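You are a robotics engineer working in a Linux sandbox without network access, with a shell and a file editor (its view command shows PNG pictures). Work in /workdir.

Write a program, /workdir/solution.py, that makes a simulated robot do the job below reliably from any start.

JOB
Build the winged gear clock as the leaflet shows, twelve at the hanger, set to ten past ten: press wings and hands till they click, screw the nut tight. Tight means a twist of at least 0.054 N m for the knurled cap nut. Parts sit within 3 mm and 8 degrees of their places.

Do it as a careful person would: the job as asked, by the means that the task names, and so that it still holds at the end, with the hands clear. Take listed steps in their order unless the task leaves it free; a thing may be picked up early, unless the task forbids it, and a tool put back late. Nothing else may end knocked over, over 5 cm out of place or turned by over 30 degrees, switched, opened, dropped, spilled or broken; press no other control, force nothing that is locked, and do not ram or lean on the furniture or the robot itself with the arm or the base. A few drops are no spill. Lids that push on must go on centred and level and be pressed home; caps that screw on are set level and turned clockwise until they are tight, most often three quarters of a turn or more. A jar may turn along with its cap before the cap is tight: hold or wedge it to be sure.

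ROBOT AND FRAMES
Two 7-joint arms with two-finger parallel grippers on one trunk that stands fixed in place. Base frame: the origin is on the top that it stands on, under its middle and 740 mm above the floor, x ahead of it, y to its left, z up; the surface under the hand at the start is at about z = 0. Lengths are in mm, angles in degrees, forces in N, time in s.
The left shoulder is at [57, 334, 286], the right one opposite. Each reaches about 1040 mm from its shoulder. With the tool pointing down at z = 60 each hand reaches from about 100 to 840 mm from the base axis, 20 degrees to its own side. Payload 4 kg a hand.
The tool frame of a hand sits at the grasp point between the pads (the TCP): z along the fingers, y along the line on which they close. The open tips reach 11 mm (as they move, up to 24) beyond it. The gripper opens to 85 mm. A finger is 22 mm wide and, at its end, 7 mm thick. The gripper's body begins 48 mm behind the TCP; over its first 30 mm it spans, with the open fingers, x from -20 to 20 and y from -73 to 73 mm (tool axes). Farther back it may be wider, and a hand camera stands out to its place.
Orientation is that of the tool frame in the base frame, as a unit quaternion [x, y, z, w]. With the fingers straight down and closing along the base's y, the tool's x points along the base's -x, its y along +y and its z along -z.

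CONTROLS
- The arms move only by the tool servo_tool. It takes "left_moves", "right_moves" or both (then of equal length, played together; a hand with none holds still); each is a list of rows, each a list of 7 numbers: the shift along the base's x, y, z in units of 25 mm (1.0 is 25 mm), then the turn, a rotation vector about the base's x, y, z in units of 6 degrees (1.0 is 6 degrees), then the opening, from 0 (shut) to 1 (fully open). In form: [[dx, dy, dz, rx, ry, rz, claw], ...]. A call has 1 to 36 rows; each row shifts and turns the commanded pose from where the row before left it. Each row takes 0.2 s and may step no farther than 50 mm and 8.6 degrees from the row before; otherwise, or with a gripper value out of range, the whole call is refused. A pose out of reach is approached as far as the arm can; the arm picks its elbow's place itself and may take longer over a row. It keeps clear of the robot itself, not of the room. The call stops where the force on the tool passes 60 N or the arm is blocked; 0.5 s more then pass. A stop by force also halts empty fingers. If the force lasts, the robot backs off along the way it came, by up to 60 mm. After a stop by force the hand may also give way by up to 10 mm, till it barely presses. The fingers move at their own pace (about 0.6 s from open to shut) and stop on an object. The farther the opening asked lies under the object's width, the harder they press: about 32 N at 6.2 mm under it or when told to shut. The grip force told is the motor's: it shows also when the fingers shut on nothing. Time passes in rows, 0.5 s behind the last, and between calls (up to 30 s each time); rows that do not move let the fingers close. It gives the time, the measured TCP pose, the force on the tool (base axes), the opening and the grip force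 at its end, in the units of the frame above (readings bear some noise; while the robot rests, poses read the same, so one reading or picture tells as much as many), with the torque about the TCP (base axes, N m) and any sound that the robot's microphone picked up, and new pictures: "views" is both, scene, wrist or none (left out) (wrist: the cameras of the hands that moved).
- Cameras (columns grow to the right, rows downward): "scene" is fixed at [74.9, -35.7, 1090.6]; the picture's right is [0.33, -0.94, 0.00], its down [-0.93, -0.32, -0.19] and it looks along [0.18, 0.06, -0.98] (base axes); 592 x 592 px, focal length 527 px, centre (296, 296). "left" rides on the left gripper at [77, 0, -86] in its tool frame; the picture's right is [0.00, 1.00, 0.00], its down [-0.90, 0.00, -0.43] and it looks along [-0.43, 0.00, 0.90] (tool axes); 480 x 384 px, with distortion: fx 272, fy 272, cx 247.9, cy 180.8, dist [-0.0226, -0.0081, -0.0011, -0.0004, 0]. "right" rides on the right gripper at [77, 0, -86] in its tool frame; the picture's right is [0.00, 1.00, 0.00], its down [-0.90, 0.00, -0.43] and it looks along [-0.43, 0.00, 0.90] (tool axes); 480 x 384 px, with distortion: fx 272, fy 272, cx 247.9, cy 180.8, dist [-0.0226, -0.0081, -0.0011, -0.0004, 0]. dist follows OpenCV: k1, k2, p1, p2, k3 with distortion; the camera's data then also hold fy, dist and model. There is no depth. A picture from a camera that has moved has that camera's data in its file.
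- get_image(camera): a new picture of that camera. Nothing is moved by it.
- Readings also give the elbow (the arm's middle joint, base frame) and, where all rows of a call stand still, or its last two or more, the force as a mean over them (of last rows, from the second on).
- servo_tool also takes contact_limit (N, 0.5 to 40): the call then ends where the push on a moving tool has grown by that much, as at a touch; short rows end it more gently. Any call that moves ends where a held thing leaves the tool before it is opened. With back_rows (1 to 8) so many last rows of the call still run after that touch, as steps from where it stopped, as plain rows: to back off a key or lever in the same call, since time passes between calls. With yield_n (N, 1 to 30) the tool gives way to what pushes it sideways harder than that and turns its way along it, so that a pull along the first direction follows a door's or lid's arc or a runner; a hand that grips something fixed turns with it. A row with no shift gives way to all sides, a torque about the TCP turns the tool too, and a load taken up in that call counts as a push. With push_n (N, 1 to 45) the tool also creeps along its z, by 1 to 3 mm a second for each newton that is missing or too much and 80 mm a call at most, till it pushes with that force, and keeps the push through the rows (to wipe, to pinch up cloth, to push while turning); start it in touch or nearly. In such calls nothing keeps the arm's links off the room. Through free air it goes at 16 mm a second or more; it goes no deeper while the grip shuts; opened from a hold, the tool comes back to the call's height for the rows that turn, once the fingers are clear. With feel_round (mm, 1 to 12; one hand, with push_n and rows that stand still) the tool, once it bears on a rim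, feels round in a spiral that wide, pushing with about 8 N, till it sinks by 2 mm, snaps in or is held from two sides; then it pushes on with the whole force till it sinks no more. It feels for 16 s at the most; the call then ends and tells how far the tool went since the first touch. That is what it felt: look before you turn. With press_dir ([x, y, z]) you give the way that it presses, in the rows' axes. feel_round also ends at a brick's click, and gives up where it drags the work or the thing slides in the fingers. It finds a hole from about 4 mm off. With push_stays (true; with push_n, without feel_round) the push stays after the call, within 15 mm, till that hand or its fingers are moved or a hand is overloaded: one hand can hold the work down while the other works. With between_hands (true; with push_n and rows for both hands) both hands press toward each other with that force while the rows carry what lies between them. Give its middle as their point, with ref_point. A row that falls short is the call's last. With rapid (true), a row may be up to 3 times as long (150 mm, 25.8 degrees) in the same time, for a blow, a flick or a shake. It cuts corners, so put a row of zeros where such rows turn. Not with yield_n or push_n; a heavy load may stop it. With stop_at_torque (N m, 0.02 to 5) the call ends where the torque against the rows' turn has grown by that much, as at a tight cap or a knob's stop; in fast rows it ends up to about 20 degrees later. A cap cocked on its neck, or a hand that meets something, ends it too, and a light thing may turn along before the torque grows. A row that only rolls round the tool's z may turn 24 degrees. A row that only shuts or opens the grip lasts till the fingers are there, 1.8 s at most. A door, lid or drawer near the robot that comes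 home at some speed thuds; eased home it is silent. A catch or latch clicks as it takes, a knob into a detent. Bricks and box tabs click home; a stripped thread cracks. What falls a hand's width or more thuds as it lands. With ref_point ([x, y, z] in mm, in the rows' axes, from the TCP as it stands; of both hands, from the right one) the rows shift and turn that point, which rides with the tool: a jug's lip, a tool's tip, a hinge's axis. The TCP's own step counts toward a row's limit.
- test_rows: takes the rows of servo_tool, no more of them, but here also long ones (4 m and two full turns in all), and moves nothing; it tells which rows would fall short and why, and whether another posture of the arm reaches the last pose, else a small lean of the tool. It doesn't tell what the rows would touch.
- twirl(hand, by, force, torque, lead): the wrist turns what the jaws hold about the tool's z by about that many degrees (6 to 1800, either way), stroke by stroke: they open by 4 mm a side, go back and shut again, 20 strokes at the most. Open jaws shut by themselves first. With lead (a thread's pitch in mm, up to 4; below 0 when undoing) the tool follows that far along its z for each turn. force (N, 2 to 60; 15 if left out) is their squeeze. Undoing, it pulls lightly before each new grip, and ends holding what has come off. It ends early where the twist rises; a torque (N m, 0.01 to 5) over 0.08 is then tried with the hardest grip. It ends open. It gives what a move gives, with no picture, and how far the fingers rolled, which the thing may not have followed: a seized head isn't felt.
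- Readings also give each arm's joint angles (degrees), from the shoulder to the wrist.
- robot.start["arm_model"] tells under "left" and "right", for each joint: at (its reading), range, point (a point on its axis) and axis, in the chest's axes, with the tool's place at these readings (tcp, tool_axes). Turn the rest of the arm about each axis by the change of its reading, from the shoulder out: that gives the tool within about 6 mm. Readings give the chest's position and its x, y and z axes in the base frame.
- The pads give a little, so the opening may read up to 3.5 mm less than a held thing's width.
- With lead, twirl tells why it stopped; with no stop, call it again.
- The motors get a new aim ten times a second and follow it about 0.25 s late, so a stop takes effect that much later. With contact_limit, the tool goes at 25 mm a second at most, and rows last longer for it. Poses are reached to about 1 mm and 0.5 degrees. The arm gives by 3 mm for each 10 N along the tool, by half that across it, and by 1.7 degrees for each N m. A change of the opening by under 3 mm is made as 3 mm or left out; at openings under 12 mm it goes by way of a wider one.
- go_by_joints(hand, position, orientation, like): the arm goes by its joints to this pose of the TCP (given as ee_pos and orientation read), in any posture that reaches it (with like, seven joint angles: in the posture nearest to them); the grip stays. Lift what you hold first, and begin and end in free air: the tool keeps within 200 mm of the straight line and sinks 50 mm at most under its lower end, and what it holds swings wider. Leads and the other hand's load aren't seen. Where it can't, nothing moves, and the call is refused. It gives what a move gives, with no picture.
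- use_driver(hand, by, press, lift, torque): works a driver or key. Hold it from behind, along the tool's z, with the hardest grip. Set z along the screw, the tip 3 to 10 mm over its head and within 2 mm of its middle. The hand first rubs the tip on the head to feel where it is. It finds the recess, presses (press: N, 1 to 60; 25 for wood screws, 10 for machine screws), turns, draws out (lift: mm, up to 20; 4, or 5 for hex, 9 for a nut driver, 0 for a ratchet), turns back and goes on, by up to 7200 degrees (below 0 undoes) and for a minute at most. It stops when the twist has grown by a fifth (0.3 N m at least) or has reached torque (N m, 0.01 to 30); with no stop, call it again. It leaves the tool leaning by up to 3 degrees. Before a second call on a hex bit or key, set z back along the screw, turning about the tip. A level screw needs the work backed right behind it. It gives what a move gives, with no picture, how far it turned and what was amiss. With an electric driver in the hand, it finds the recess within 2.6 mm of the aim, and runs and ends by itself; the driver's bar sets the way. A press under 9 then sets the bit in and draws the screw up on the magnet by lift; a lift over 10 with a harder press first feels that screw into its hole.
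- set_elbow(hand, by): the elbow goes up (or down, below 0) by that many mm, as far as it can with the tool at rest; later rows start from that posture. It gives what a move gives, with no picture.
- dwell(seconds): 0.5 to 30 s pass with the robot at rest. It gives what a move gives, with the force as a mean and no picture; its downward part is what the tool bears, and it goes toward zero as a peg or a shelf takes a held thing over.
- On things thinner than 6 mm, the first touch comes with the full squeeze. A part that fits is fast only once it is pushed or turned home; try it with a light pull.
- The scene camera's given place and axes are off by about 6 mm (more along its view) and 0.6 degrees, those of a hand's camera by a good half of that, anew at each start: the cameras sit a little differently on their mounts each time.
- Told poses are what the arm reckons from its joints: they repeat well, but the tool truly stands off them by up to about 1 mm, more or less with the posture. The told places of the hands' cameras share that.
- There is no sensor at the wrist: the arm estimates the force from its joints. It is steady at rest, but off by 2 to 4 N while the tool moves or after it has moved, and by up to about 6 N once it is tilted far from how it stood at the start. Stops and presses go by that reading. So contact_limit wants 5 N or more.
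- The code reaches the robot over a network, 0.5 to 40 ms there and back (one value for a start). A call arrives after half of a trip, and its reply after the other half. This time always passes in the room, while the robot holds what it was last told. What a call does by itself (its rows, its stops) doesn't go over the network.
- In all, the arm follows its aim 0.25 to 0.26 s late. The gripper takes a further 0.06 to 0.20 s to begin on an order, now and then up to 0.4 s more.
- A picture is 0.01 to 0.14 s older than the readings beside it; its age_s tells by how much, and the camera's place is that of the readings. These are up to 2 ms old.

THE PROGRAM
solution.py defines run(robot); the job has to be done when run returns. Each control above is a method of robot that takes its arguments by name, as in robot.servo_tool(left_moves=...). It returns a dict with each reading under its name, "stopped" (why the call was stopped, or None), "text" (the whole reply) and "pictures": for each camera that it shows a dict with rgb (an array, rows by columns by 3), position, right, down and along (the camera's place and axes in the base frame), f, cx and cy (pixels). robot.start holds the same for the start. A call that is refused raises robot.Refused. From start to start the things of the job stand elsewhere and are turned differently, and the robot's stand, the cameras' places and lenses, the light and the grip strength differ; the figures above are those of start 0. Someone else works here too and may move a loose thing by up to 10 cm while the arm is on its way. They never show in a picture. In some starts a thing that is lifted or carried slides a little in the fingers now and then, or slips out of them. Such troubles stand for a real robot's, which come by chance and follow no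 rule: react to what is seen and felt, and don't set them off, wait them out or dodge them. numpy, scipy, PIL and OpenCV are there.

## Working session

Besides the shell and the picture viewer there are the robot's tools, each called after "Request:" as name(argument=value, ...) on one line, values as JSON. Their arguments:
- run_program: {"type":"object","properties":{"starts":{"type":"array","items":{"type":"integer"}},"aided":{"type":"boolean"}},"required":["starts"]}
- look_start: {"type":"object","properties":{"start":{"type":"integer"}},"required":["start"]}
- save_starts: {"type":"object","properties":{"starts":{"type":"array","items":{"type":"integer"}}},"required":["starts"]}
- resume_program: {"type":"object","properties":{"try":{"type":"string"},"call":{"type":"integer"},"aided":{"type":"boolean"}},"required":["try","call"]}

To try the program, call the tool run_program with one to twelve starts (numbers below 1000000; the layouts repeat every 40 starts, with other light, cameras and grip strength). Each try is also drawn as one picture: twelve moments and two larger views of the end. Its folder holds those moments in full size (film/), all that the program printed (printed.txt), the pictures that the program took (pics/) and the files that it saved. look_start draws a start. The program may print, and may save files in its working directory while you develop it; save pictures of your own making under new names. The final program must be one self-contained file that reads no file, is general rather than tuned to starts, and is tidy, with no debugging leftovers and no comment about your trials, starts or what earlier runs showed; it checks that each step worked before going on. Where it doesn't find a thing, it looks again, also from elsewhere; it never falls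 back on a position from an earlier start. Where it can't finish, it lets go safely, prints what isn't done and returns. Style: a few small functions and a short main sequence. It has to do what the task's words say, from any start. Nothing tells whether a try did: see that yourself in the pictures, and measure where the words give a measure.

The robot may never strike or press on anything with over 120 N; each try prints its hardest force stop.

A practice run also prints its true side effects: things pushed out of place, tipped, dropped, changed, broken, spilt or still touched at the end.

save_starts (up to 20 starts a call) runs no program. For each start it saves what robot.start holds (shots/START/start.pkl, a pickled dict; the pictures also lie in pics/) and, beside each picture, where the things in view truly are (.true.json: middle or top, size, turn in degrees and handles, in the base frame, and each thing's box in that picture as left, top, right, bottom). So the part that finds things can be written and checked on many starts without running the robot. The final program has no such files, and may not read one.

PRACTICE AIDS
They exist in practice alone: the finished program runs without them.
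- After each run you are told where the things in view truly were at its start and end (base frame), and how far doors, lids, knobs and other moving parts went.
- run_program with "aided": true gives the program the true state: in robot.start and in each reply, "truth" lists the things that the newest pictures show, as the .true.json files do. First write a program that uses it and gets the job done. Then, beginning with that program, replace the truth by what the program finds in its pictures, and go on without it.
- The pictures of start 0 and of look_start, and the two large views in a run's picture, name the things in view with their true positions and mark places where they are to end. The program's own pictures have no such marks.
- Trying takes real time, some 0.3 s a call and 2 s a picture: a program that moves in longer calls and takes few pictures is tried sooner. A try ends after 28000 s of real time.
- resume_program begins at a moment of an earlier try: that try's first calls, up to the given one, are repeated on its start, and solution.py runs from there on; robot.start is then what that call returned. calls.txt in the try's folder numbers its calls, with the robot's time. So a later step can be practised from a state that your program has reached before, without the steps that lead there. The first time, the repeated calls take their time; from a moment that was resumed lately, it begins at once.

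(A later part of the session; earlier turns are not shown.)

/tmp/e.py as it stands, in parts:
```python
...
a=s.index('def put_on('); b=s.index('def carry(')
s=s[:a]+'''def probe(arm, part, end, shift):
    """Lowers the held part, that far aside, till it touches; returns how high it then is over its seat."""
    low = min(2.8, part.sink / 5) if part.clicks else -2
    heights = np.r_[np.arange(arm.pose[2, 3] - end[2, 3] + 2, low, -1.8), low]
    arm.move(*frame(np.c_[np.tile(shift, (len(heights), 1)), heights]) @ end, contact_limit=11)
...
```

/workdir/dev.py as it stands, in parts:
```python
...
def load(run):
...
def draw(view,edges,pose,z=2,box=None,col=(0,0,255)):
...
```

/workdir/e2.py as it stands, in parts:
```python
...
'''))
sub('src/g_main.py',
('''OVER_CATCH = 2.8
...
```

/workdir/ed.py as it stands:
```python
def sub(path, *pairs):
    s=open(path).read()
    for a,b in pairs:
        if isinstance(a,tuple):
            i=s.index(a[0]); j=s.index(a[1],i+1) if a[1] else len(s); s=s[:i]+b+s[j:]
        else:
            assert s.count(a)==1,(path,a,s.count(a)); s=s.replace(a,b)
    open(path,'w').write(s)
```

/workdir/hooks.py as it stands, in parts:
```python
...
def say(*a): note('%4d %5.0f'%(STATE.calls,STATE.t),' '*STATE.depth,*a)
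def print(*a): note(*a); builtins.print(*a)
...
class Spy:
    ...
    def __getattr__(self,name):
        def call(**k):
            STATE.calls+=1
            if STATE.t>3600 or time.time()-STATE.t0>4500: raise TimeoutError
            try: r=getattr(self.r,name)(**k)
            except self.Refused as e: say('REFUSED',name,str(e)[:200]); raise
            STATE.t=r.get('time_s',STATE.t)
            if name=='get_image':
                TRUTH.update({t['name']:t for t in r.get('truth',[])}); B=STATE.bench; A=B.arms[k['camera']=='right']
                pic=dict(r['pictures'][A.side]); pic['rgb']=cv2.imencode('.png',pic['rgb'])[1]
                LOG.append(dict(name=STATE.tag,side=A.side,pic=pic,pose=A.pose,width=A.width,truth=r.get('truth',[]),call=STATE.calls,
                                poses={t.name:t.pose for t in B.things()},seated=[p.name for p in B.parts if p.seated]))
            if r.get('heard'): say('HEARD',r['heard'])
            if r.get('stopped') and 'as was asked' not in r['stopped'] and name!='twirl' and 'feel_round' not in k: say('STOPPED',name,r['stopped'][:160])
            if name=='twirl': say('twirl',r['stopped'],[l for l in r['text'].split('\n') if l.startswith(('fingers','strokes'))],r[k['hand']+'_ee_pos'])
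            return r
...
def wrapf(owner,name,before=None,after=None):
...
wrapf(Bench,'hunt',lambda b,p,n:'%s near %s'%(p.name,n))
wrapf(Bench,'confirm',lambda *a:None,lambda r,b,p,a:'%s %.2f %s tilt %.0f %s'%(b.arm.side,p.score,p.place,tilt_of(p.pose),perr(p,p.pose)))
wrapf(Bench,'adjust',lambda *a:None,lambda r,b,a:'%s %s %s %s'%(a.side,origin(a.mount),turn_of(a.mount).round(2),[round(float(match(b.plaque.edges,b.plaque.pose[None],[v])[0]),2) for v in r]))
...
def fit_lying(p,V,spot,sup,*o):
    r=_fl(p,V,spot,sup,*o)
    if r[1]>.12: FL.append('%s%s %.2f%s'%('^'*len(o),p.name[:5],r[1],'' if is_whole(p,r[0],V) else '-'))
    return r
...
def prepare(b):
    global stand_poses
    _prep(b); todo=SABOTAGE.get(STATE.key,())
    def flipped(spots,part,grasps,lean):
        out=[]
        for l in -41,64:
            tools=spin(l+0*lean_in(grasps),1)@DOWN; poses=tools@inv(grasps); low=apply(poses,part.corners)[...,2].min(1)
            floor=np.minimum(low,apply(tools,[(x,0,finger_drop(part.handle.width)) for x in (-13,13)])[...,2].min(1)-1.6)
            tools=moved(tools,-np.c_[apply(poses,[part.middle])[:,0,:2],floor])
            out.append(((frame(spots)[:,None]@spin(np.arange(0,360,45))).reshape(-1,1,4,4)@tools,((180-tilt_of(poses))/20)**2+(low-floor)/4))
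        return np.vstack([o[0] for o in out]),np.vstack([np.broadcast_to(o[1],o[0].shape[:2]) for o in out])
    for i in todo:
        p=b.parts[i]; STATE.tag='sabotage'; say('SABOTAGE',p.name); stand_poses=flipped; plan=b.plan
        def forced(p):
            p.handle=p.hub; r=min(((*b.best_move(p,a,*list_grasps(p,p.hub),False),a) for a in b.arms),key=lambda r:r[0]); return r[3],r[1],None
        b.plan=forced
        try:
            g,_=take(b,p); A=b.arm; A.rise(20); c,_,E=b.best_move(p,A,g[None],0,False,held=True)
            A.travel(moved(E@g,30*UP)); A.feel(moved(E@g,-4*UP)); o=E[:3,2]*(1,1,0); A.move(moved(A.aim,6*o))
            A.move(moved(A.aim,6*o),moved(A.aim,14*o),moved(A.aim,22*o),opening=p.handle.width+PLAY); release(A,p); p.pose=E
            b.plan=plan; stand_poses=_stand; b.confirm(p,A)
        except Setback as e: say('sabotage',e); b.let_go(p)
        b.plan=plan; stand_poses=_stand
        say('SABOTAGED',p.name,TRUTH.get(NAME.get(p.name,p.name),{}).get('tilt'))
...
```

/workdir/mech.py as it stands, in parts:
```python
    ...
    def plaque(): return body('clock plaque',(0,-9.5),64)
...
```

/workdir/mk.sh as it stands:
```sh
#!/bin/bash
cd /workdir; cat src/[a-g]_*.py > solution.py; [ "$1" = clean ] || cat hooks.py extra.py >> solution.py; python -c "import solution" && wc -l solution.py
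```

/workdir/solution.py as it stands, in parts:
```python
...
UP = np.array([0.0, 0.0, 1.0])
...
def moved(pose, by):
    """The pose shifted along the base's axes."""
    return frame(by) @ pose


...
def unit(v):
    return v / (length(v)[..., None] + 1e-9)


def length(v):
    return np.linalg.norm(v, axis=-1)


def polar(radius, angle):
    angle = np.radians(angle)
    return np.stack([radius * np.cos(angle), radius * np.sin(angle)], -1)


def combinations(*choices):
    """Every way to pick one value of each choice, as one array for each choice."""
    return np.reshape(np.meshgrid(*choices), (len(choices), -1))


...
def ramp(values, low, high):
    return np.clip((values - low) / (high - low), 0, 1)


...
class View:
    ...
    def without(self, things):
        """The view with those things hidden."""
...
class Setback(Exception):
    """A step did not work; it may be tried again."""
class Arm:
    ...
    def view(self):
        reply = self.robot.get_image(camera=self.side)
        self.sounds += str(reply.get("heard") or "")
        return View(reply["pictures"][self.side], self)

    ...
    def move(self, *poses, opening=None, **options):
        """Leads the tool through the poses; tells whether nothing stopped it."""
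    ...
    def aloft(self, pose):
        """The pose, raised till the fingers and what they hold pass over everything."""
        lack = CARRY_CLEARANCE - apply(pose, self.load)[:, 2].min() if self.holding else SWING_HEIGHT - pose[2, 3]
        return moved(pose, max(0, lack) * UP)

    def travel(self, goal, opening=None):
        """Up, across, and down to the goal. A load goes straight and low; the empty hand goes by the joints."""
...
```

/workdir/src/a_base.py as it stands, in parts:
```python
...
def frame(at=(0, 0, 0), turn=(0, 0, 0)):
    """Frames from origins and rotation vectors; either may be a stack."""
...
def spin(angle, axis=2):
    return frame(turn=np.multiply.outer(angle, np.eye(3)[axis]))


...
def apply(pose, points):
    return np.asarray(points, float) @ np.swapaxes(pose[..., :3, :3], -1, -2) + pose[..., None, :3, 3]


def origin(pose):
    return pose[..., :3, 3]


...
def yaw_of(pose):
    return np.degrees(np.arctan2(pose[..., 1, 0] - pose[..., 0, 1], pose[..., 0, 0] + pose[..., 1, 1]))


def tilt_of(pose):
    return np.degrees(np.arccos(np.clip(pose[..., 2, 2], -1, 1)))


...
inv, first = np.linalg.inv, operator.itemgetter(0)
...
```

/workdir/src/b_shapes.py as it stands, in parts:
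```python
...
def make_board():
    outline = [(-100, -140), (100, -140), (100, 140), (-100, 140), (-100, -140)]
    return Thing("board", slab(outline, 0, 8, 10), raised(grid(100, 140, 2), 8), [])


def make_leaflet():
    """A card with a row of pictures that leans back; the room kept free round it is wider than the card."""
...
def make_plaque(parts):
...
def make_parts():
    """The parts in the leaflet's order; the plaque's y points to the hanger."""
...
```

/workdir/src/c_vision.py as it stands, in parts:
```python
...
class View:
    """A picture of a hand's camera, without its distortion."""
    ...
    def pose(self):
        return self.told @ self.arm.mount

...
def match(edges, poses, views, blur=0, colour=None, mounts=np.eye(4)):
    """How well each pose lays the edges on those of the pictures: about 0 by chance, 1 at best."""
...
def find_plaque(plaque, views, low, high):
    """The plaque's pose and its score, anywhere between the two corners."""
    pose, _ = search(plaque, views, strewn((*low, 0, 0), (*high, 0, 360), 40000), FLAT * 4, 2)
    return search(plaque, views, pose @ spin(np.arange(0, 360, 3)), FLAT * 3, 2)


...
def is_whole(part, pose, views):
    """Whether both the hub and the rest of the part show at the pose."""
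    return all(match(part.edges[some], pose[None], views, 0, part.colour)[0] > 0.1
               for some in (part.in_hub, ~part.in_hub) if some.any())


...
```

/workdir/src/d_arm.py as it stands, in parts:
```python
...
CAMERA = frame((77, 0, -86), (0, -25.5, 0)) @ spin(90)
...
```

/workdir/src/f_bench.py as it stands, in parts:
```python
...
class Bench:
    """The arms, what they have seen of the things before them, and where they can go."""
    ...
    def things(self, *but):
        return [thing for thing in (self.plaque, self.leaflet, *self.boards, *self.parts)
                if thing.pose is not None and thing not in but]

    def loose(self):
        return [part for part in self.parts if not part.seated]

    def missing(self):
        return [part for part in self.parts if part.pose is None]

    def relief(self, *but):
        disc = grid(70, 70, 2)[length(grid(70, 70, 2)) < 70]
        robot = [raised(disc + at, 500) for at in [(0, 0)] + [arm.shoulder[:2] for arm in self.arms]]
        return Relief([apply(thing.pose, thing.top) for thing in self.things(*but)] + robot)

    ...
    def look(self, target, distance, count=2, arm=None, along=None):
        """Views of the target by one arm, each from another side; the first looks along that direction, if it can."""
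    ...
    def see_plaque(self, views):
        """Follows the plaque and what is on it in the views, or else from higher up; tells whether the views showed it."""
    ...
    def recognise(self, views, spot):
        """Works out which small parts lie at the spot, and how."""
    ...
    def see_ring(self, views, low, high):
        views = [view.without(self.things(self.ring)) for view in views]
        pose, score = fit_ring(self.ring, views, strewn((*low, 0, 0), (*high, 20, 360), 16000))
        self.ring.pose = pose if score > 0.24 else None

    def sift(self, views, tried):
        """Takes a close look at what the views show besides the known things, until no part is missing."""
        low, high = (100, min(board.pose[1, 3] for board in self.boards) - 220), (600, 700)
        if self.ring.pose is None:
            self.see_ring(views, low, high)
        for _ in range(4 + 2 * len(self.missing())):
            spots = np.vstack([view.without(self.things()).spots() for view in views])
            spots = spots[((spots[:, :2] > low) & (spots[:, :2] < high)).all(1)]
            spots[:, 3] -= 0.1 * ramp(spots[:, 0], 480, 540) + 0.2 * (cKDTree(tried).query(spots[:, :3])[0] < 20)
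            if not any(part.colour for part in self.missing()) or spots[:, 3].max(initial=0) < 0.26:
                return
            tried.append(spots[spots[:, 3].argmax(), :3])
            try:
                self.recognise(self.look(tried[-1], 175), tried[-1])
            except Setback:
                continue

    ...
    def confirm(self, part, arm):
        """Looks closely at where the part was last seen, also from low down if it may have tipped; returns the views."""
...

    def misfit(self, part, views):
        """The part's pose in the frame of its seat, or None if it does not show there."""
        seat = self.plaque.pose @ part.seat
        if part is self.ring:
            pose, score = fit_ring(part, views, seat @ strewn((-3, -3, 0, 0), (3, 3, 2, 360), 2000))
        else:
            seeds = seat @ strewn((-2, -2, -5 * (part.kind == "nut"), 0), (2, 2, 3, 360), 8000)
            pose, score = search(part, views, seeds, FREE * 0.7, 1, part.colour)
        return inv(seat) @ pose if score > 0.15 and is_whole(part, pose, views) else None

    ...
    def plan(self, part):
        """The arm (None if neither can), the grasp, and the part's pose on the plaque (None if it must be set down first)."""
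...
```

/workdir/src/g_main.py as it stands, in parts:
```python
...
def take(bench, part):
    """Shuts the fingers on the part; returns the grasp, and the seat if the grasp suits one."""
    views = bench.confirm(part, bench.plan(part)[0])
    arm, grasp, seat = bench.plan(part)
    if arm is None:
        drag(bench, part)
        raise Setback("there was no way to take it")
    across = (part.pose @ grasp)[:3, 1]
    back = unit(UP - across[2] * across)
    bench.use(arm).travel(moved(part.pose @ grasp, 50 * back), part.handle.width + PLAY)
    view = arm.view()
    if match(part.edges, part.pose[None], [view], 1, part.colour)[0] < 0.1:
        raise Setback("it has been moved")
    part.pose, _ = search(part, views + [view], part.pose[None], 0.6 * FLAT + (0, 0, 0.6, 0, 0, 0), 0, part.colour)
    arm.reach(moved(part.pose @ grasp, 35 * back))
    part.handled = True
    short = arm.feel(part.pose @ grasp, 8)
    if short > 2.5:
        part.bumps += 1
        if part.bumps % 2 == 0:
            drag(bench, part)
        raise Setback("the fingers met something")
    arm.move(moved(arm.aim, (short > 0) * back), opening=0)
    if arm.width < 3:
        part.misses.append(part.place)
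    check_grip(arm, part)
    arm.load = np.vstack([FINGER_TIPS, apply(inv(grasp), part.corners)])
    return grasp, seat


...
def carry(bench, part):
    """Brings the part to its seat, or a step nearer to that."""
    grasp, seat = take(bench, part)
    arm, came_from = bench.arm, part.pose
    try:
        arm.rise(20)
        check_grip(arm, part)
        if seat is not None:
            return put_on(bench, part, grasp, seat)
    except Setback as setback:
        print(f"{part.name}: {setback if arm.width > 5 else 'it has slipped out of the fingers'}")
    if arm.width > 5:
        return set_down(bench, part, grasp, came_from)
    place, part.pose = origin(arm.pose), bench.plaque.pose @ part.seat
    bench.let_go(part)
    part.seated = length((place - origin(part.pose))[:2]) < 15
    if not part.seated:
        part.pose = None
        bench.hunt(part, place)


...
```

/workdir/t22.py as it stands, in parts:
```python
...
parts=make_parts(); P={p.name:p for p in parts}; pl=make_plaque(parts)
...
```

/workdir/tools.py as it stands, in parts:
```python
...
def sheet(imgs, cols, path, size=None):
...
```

View /workdir/v/a.png

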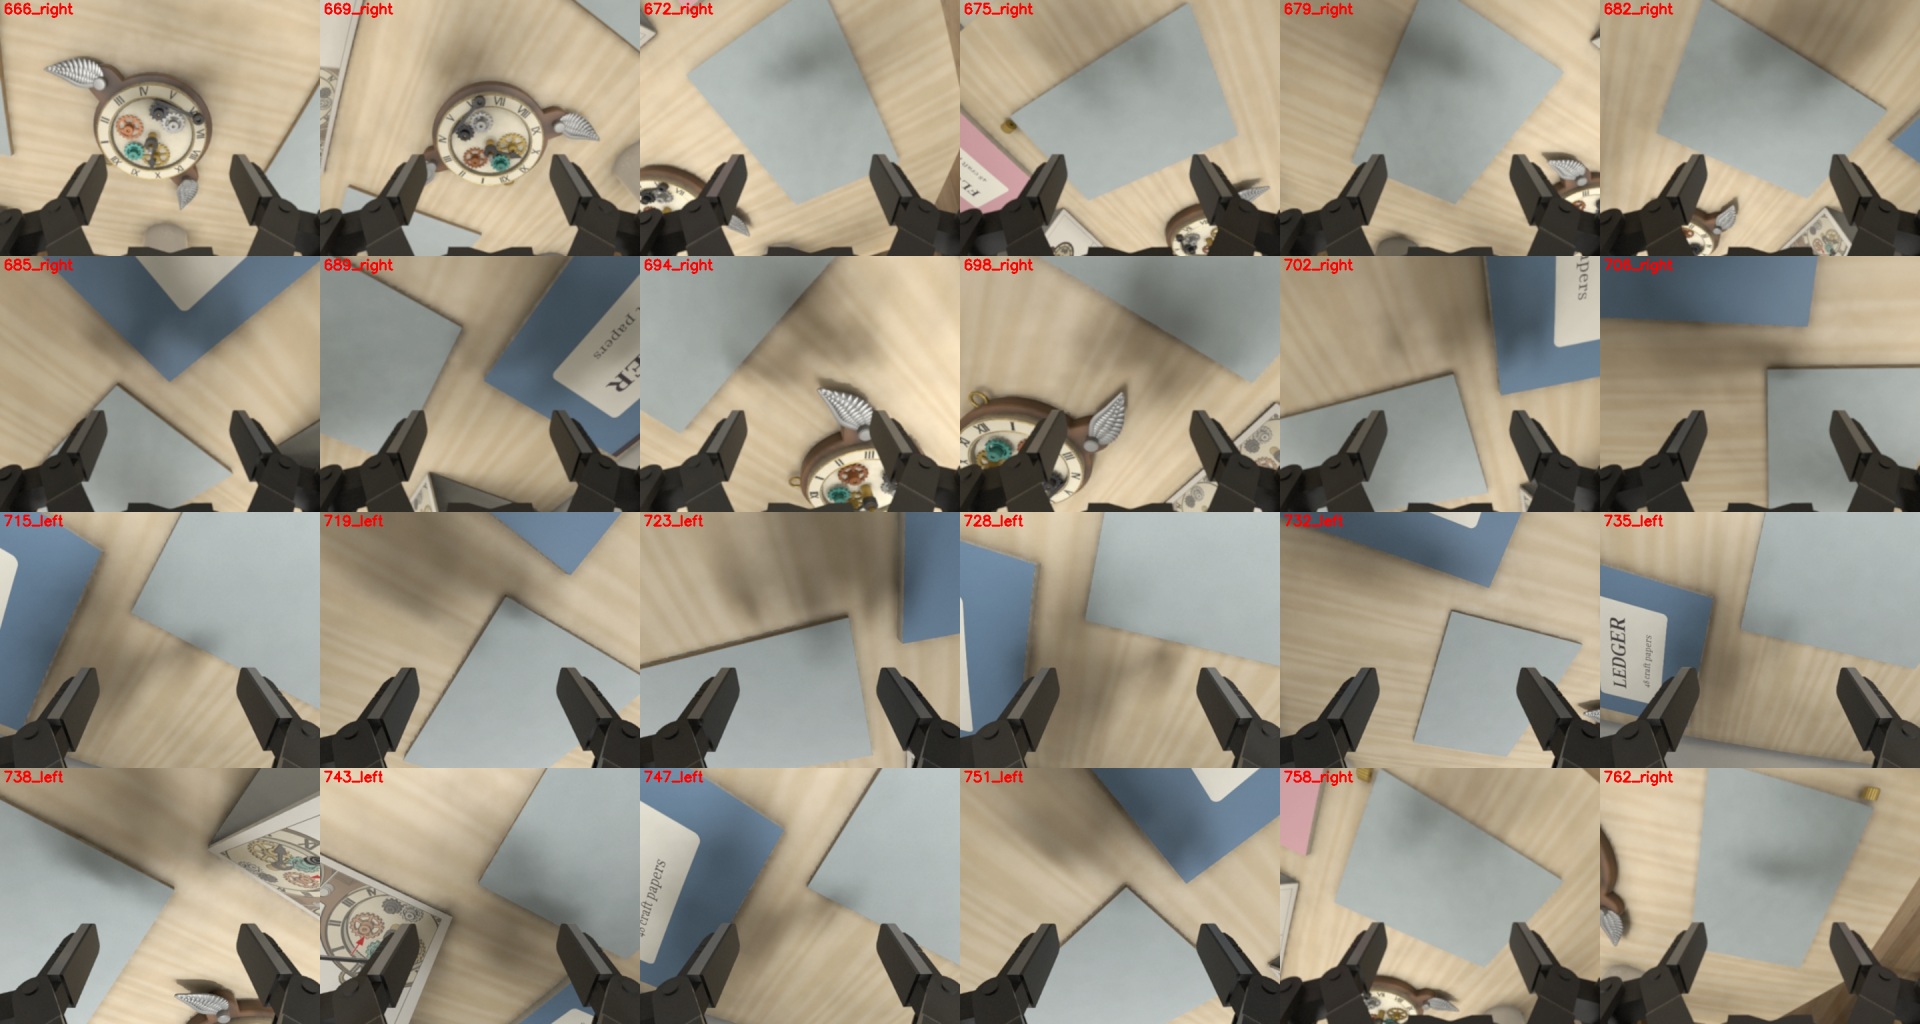

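```bash
cd /workdir; cat >> dev.py <<'EOF'
import json
class Pics:
    def __init__(s,run):
        s.run=run; s.arms={k:types.SimpleNamespace(mount=np.eye(4),side=k,width=85.) for k in ('left','right')}
        s.files={int(f.split('/')[-1].split('_')[0]):f for f in glob.glob(f'/workdir/runs/{run}/pics/*.png')}; s.n=sorted(s.files)[1:]
    def __getitem__(s,n):
        f=s.files[n]; pic=json.load(open(f[:-3]+'json')); pic['rgb']=cv2.imread(f)[:,:,::-1].copy()
        A=s.arms['left' if 'left' in f.split('/')[-1] else 'right']; C=frame(pic['position']); C[:3,:3]=np.transpose([pic['right'],pic['down'],pic['along']])
        A.pose=C@inv(CAMERA); return View(pic,A)
    def calibrate(s,plaque):
        plaque.pose,_=find_plaque(plaque,[s[n] for n in s.n[:8]],(100,-420),(500,320))
        for ns in s.n[8:12],s.n[12:16]:
            V=[s[n] for n in ns]; o=origin(plaque.pose)[:2]; plaque.pose,_=find_plaque(plaque,V[-2:],o-130,o+130); calibrate(V[0].arm,plaque,V)
def offline_bench():
    b=Bench.__new__(Bench); b.parts=make_parts(); b.ring=b.parts[3]; b.plaque,b.leaflet,b.boards=make_plaque(b.parts),make_leaflet(),[make_board(),make_board()]
    b.arms=[types.SimpleNamespace(shoulder=np.array([57,334*k,414.])) for k in (1,-1)]; return b
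EOF
cat > t53.py <<'EOF'
from dev import *
P=Pics('021_start543'); b=offline_bench(); P.calibrate(b.plaque); print(origin(b.plaque.pose),yaw_of(b.plaque.pose))
b.boards[0].pose=frame((333,-548,0))@spin(90); b.boards[1].pose=frame((342,73,0))@spin(91); b.leaflet.pose=frame((625,-240,0))@spin(-90)
b.plaque.pose=frame((311,-246,0))@spin(50.5)
for p,y in zip(b.parts,(-41,-165,171,51,47,52,51,143,104)):
    S=b.plaque.pose@p.seat; p.pose=frame(origin(S))@spin(y); p.seated=True
b.parts[10].pose=frame((486,-634,9))
V=[P[666],P[669]]; print(b.see_plaque(V),origin(b.plaque.pose))
pickle.dump((b,{k:a.mount for k,a in P.arms.items()}),open('b543.pkl','wb'))
m=b.parts[9]; m.handled=True; sup=b.relief(b.leaflet,*b.loose())
pts=np.vstack([apply(p.pose,p.points) for p in b.parts if p.pose is not None])
spots=pts[np.unique(pts[:,:2]//35,axis=0,return_index=True)[1]]
print(len(spots))
for s in spots:
    t=time.time(); pose,sc=fit_lying(m,V,s,sup); print(s.round(),'%.2f'%sc,is_whole(m,pose,V),origin(pose).round(),'tilt %.0f yaw %.0f'%(tilt_of(pose),yaw_of(pose)),'%.1fs'%(time.time()-t),flush=True)
EOF
timeout 550 python t53.py
```

```text
[ 311.72 -245.     -0.  ] 50.358758203431876
True [ 310.55 -245.18   -0.01]
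40
[ 174. -329.   20.] 0.12 True [ 193. -333.   26.] tilt 129 yaw -149 1.4s
[ 210. -343.   20.] 0.14 False [ 230. -331.   41.] tilt 135 yaw -12 1.5s
[ 201. -315.   21.] 0.13 True [ 195. -334.   26.] tilt 130 yaw -160 1.4s
[ 245. -328.   20.] 0.13 True [ 195. -333.   25.] tilt 131 yaw -164 1.4s
[ 245. -283.   29.] 0.11 True [ 243. -315.   36.] tilt 139 yaw 132 1.4s
[ 235. -246.   29.] 0.12 True [ 275. -252.   55.] tilt 127 yaw -66 1.3s
[ 242. -212.   29.] 0.14 False [ 295. -219.   63.] tilt 127 yaw -144 1.4s
[ 244. -208.   29.] 0.17 True [ 298. -224.   70.] tilt 127 yaw -128 1.4s
[ 245. -326.   20.] 0.12 True [ 193. -333.   26.] tilt 129 yaw -148 1.3s
[ 247. -287.   29.] 0.11 True [ 278. -299.   62.] tilt 126 yaw 12 1.3s
[ 260. -254.   25.] 0.16 True [ 290. -255.   75.] tilt 127 yaw -88 1.3s
[ 279. -235.   25.] 0.16 False [ 289. -254.   74.] tilt 129 yaw -102 1.3s
[ 278. -176.   29.] 0.17 False [ 292. -193.   36.] tilt 127 yaw 13 1.4s
[ 283. -316.   29.] 0.13 False [ 279. -325.   72.] tilt 124 yaw -125 1.4s
[ 314. -303.   29.] 0.23 False [ 357. -296.   29.] tilt 1 yaw 97 1.4s
[ 281. -277.   25.] 0.19 False [ 291. -273.   78.] tilt 128 yaw -142 1.4s
[ 299. -217.   25.] 0.16 False [ 287. -247.   67.] tilt 129 yaw -108 1.5s
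[ 314. -194.   25.] 0.12 True [ 355. -194.   22.] tilt 0 yaw 83 1.4s
[ 313. -169.   29.] 0.11 False [ 328. -180.   22.] tilt 0 yaw 115 1.4s
[ 318. -321.   29.] 0.23 False [ 357. -296.   29.] tilt 0 yaw 97 1.3s
[ 330. -282.   25.] 0.27 True [ 357. -296.   29.] tilt 0 yaw -10 1.3s
[ 350. -258.   25.] 0.27 True [ 357. -296.   29.] tilt 0 yaw -10 1.4s
[ 315. -229.   25.] 0.16 False [ 296. -228.   69.] tilt 127 yaw -122 1.4s
[ 334. -209.   25.] 0.13 False [ 372. -217.   27.] tilt 0 yaw 169 1.5s
[ 336. -174.   29.] 0.12 True [ 355. -194.   22.] tilt 0 yaw 83 1.3s
[ 351. -309.   29.] 0.27 True [ 357. -296.   29.] tilt 0 yaw -10 1.3s
[ 350. -277.   25.] 0.27 True [ 357. -296.   29.] tilt 0 yaw -10 1.4s
[ 384. -227.   29.] 0.27 True [ 357. -296.   29.] tilt 0 yaw -10 1.4s
[ 357. -185.   29.] 0.15 False [ 367. -165.   28.] tilt 19 yaw -65 1.4s
[ 377. -166.   20.] 0.16 False [ 368. -165.   29.] tilt 20 yaw -48 1.4s
[ 385. -121.   20.] 0.16 False [ 368. -165.   30.] tilt 25 yaw 2 1.4s
[ 376. -104.   20.] 0.15 False [ 368. -165.   29.] tilt 13 yaw -5 1.3s
[ 385. -258.   29.] 0.27 True [ 357. -296.   29.] tilt 0 yaw -10 1.3s
[ 386. -243.   29.] 0.27 True [ 357. -296.   29.] tilt 0 yaw -10 1.3s
[ 386. -161.   20.] 0.17 False [ 368. -165.   29.] tilt 21 yaw -47 1.3s
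[ 391. -139.   20.] 0.19 True [ 377. -135.   30.] tilt 123 yaw 47 1.4s
[ 478. -631.   21.] -0.00 False [ 494. -594.    8.] tilt 0 yaw 155 2.0s
[ 489. -626.   21.] -0.00 False [ 497. -655.   11.] tilt 90 yaw 32 2.0s
[ 495. -633.   21.] -0.00 False [ 480. -633.    7.] tilt 90 yaw -130 1.9s
[ 494. -630.   21.] -0.00 False [ 475. -626.   15.] tilt 90 yaw -97 1.9s
```

```bash
cd /workdir; python - <<'EOF'
import glob,json,numpy as np
for run,lo in ('021_start543',660),('021_start283',560):
    fs=sorted((int(f.split('/')[-1].split('_')[0]),f) for f in glob.glob(f'runs/{run}/pics/*.json'))
    out=[];last=None
    for n,f in fs:
        if n<lo: continue
        c=json.load(open(f)); p,a=np.array(c['position']),np.array(c['along']); d=(12-p[2])/a[2]; t=(p+a*d)[:2].round()
        if last is not None and np.linalg.norm(t-last)<14: out[-1][3]+=1
        else: out.append([n,t,d,1])
        last=t
    print(run,' '.join('%d(%d,%d)x%d'%(n,*t,k) for n,t,d,k in out if k>=3))
EOF
```

```text
021_start543 715(443,174)x6 841(471,-536)x6 873(468,-497)x6 913(470,-505)x6 945(470,-514)x6 1024(241,170)x6 1255(443,174)x6 1333(485,129)x6 1365(477,119)x6 1463(486,120)x6 1538(251,170)x6 1619(248,178)x6 1743(204,-312)x3 1788(244,-642)x6 2064(239,180)x6
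021_start283 563(320,-241)x3 597(269,-256)x3 614(264,-233)x3 665(400,2)x6 706(270,-60)x6 787(471,112)x6 819(421,-80)x6 859(431,-306)x4 956(456,-611)x3
```

```bash
cd /workdir; cat > t54.py <<'EOF'
from dev import *
P=Pics('021_start543'); b,M=pickle.load(open('b543.pkl','rb'))
for k in M: P.arms[k].mount=M[k]
m=b.parts[9]; m.handled=True; ims=[]
for n in (715,841,873,1024,1333,1538,1788):
    i=P.n.index(n); 
    for ns in P.n[i:i+2],P.n[i+2:i+6]:
        V=[P[k] for k in ns]; c=V[0].pose; spot=origin(c)+c[:3,2]*(12-c[2,3])/c[2,2]
        sup=b.relief(b.leaflet,*b.loose()); pose,sc=fit_lying(m,V,spot,sup)
        taken = cKDTree(np.vstack([apply(o.pose, o.points) for o in b.things(m)]) * (1, 1, 0.5)); sh=(taken.query(apply(pose, m.points) * (1, 1, 0.5))[0] < 4).mean()
        print(ns,spot.round(),'%.2f'%sc,[round(float(match(m.edges[s],pose[None],V,0,m.colour)[0]),2) for s in (m.in_hub,~m.in_hub)],origin(pose).round(),'tilt %.0f'%tilt_of(pose),'shared %.2f'%sh)
        if len(ns)==2: ims+=[draw(v,m.edges,pose,z=2,box=80) for v in V]
sheet(ims,6,'v/a.png')
EOF
timeout 550 python t54.py; grep -h "confirm #" runs/01[0-7]*/printed.txt runs/01[0-7]*/log.txt 2>/dev/null | awk '{for(i=1;i<=NF;i++) if($i=="tilt" && $(i+1)>100) print $0}' | sed 's/.*confirm//' | sort -k3 | head -24 | cut -c1-110
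```

```text
[715, 719] [444. 175.  12.] 0.11 [0.04, 0.16] [474. 178.  14.] tilt 90 shared 0.39
[723, 728, 732, 735] [443. 172.  12.] 0.09 [0.04, 0.14] [377. 177.  14.] tilt 90 shared 0.35
[841, 845] [ 472. -533.   12.] 0.16 [0.16, 0.2] [ 474. -552.   14.] tilt 76 shared 0.13
[850, 854, 858, 861] [ 473. -533.   12.] 0.11 [0.05, 0.2] [ 474. -491.   11.] tilt 123 shared 0.40
[873, 877] [ 471. -496.   12.] 0.12 [0.1, 0.14] [ 473. -549.   14.] tilt 90 shared 0.37
[881, 885, 890, 893] [ 472. -496.   12.] 0.14 [0.05, 0.25] [ 474. -539.   12.] tilt 123 shared 0.38
[1024, 1028] [238. 171.  12.] 0.20 [0.1, 0.29] [275. 175.  16.] tilt 91 shared 0.16
[1033, 1037, 1041, 1044] [240. 172.  12.] 0.12 [0.07, 0.19] [294. 175.  12.] tilt 123 shared 0.28
[1333, 1338] [487. 129.  12.] 0.18 [0.12, 0.26] [484.  50.  16.] tilt 82 shared 0.20
[1342, 1346, 1350, 1353] [485. 129.  12.] 0.14 [0.08, 0.22] [484.  99.  14.] tilt 123 shared 0.35
[1538, 1542] [251. 171.  12.] 0.11 [0.06, 0.15] [230. 175.  13.] tilt 90 shared 0.31
[1547, 1551, 1555, 1558] [251. 170.  12.] 0.11 [0.04, 0.16] [296. 173.   7.] tilt 90 shared 0.44
[1788, 1792] [ 248. -642.   12.] 0.13 [0.16, 0.15] [ 270. -648.   12.] tilt 73 shared 0.41
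[1796, 1800, 1804, 1808] [ 247. -644.   12.] 0.09 [0.05, 0.15] [ 277. -648.   12.] tilt 123 shared 0.44
 #55 right 0.16 [284.2 -58.5   9.6] tilt 135 err [-0.8 -0.5  0.6] t135/135 y0
 #228 left 0.17 [ 294.  -162.5    8.9] tilt 160 err [ 0.4 -0.7  3.6] t160/179 y0
 #255 left 0.17 [ 298.9 -166.4   10.5] tilt 165 err [ 1.5 -1.3  4.7] t165/179 y0
 #58 left 0.17 [382.3  32.8  10.1] tilt 135 err [ 0.3 -0.2  1.1] t135/135 y-0
 #268 left 0.18 [ 293.4 -165.1   10.5] tilt 158 err [ 0.8 -0.3  4.3] t158/180 y-0
 #264 right 0.18 [ 293.4 -165.6   10.5] tilt 168 err [ 0.8 -0.8  5. ] t168/180 y0
 #240 left 0.18 [ 294.5 -163.1   11.1] tilt 159 err [ 1.1 -1.2  4.9] t159/179 y-0
 #316 right 0.18 [396.3  49.4  16. ] tilt 179 err [0.8 0.7 4.6] t179/164 y0
 #259 right 0.19 [ 297.8 -166.1    9.8] tilt 164 err [ 0.5 -1.   3.8] t164/179 y-0
 #312 left 0.21 [395.5  48.4  12.8] tilt 169 err [ 0.1 -0.4  1.4] t169/164 y0
 #291 left 0.21 [399.   51.6  12.8] tilt 160 err [-0.3 -0.2  1.3] t160/164 y-0
 #121 left 0.22 [269.3 -71.2   5.8] tilt 172 err [-0.2  0.9  2.3] t172/164 y-0
 #173 left 0.22 [354.5  49.5  10.5] tilt 161 err [ 0.1 -0.3  0.2] t161/154 y-0
 #103 right 0.23 [268.5 -93.1   5. ] tilt 172 err [1.  1.  1.6] t172/164 y-0
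 #44 left 0.23 [284.6 -57.9  10.6] tilt 135 err [-0.4  0.1  1.6] t135/135 y0
 #155 left 0.24 [354.2  49.8  10.7] tilt 157 err [-0.3  0.   0.4] t157/154 y-0
 #321 left 0.24 [395.6  49.9  13.2] tilt 167 err [0.2 1.2 1.7] t167/164 y-0
 #295 left 0.24 [407.9  59.7  14.2] tilt 166 err [0.7 0.1 2.8] t166/164 y-0
 #181 left 0.25 [354.3  49.7  12. ] tilt 149 err [-0.1 -0.   1.8] t149/154 y-0
 #177 left 0.25 [354.4  49.6  11.3] tilt 158 err [-0.  -0.2  1. ] t158/154 y-0
 #169 left 0.25 [354.5  49.9  12.4] tilt 147 err [0.1 0.2 2.1] t147/154 y-0
 #163 left 0.25 [391.9  29.6  13.7] tilt 167 err [0.7 1.  2.2] t167/164 y-0
 #145 left 0.26 [306.1 -81.8   4.6] tilt 169 err [-0.3  0.2  1.1] t169/167 y-0
 #158 left 0.26 [327.6 -77.4   5.1] tilt 167 err [-0.7 -0.2  1.7] t167/164 y0
```

View /workdir/v/a.png

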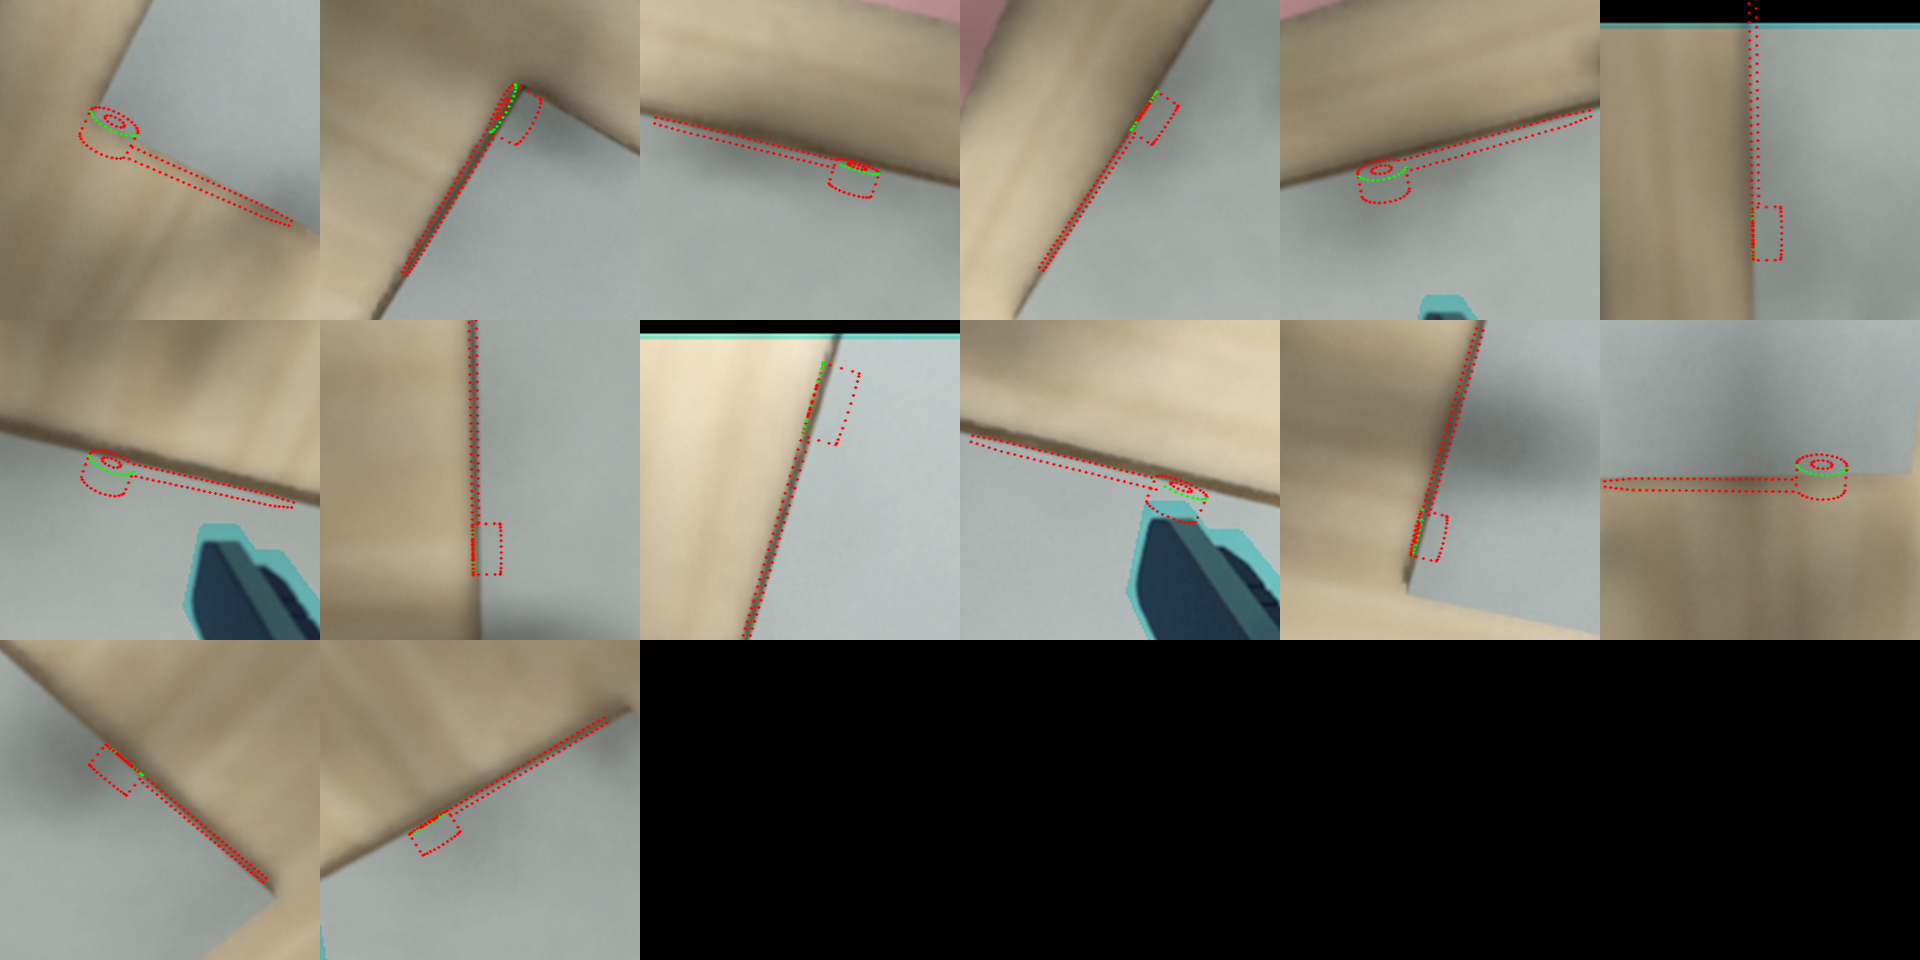

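```bash
cd /workdir; cp -r src src_old7; cp solution.py sol_021.py; python - <<'EOF'
from ed import sub
sub('src/f_bench.py',
(('    def sift(self','    def misfit(self'),
'''    def examine(self, part, arm):
        """Looks closely at where the part was last seen, also from low down if it may have tipped; returns the views."""
        place, tipped = part.place, 45 < tilt_of(part.pose) < 150
        views = self.look(place, 175 if part.colour else 250, 2, arm)
        for way in (1, -1) if part.colour and (tipped or part.handled) else ():
            views += self.look(place, 160, 1, self.arm, unit(way * part.pose[:3, 2 * tipped] - UP))
        if part is self.ring:
            self.see_ring(views, place[:2] - 30, place[:2] + 30)
        else:
            self.recognise(views, place)
        if part.pose is None:
            part.misses.append(place)
        return views

    def visit(self, spot):
        """Takes a close look at the spot, and a second one if a lost part shows there only faintly."""
        lost = [part for part in self.missing() if part.handled]
        with contextlib.suppress(Setback):
            self.recognise(self.look(spot, 175), spot)
            for part in lost:
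                if part.pose is not None and part.score < 0.25:
                    self.examine(part, self.arm)

    def sift(self, views, tried):
        """Visits what the views show besides the known things, until no part is missing."""
        low, high = (100, min(board.pose[1, 3] for board in self.boards) - 220), (600, 700)
        if self.ring.pose is None:
            self.see_ring(views, low, high)
        for _ in range(4 + 2 * len(self.missing())):
            spots = np.vstack([view.without(self.things()).spots() for view in views])
            spots = spots[((spots[:, :2] > low) & (spots[:, :2] < high)).all(1)]
            spots[:, 3] -= 0.1 * ramp(spots[:, 0], 480, 540) + 0.2 * (cKDTree(tried).query(spots[:, :3])[0] < 20)
            if not any(part.colour for part in self.missing()) or spots[:, 3].max(initial=0) < 0.26:
                return
            tried.append(spots[spots[:, 3].argmax(), :3])
            self.visit(tried[-1])

    def rummage(self, part, views, place):
        """Looks for a small part on top of the other things about a place, where it would not stand out."""
        points = np.vstack([apply(thing.pose, thing.points) for thing in self.things(self.leaflet, *self.boards)])
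        spots = points[np.unique(points[:, :2] // 35, axis=0, return_index=True)[1]]
        support, tried = self.relief(self.leaflet, *self.loose()), [np.zeros(3)]
        fits = [fit_lying(part, views, spot, support) for spot in spots if length((spot - place)[:2]) < 130]
        for pose, score in sorted(fits, key=lambda fit: -fit[1]):
            spot = apply(pose, [part.middle])[0]
            new = length(tried - spot).min() > 15 and len(tried) <= 3
            if part.pose is None and new and score > 0.14 and is_whole(part, pose, views):
                tried.append(spot)
                self.visit(spot)

    def hunt(self, part, near):
        """Looks for a missing part near a place first, and then all over the table."""
        tried, part.handled = [np.zeros(3)], True
        ys = [board.pose[1, 3] for board in self.boards]
        places = [near, self.plaque.place, *(board.place for board in self.boards)]
        for place in places + list(combinations((230, 430), np.linspace(min(ys) - 80, max(ys) + 80, 5), 0).T):
            with contextlib.suppress(Setback):
                views = self.look(place * (1, 1, 0), 270)
                self.sift(views, tried)
                if part.pose is None and part.colour:
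                    self.rummage(part, views, place)
            if part.pose is not None:
                return True
        return False

'''))
sub('src/g_main.py',
('''    views = bench.confirm(part, bench.plan(part)[0])
''','''    place, views = part.place, bench.examine(part, bench.plan(part)[0])
    if part.pose is None:
        bench.hunt(part, place)
        raise Setback("it lay elsewhere")
'''),
('''    except Setback as setback:
        print(f"{part.name}: {setback if''','''    except Setback as setback:
        arm.move(opening=0)
        print(f"{part.name}: {setback if'''))
sub('hooks.py',
("wrapf(Bench,'confirm',lambda *a:None,lambda r,b,p,a:'%s %.2f","wrapf(Bench,'rummage',lambda b,p,V,n:'%s'%n.round(),lambda *a:FL.clear())\nwrapf(Bench,'visit',lambda b,s:FL.clear())\nwrapf(Bench,'examine',lambda *a:None,lambda r,b,p,a:'gone' if p.pose is None else '%s %.2f"),
("b.confirm(p,A)","b.examine(p,A)"),
("STATE.t>3600 or time.time()-STATE.t0>4500","STATE.t>7000 or time.time()-STATE.t0>9000"))
EOF
cat > drop.py <<'EOF'
_put=put_on; DONE=set(); _install=install
def put_on(b,p,g,seat):
    R=np.random.default_rng([STATE.key,b.parts.index(p)])
    if p.name not in DONE and R.random()<(0.4 if b.parts.index(p)<4 else 0.8):
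        DONE.add(p.name); A=b.arm; end=b.plaque.pose@seat@g
        at=origin(b.plaque.pose)+np.r_[polar(80*R.random()**.5,R.uniform(0,360)),0]; d=np.r_[polar(1,R.uniform(0,360)),0]
        end=A.aloft(moved(end,(at-origin(end))*(1,1,0)-60*d)); A.travel(end)
        A.move(moved(end,20*d),moved(end,50*d),moved(end,85*d),opening=p.handle.width+8); A.move(opening=0); say('DROPPED',p.name)
        raise Setback('dropped')
    return _put(b,p,g,seat)
def install(b,p):
    t=STATE.t; r=_install(b,p); say('RESULT',p.name,r,'%.0f s'%(STATE.t-t),'dropped'*(p.name in DONE))
    if not r: print('FAILED',p.name)
    return r or p.kind=='gear'
_print=print
def print(*a): (_print if a[0].startswith(('FAILED','Not','The','drift')) else note)(*a)
EOF
cp drop.py extra.py; ./mk.sh
```

```text
1587 solution.py
```

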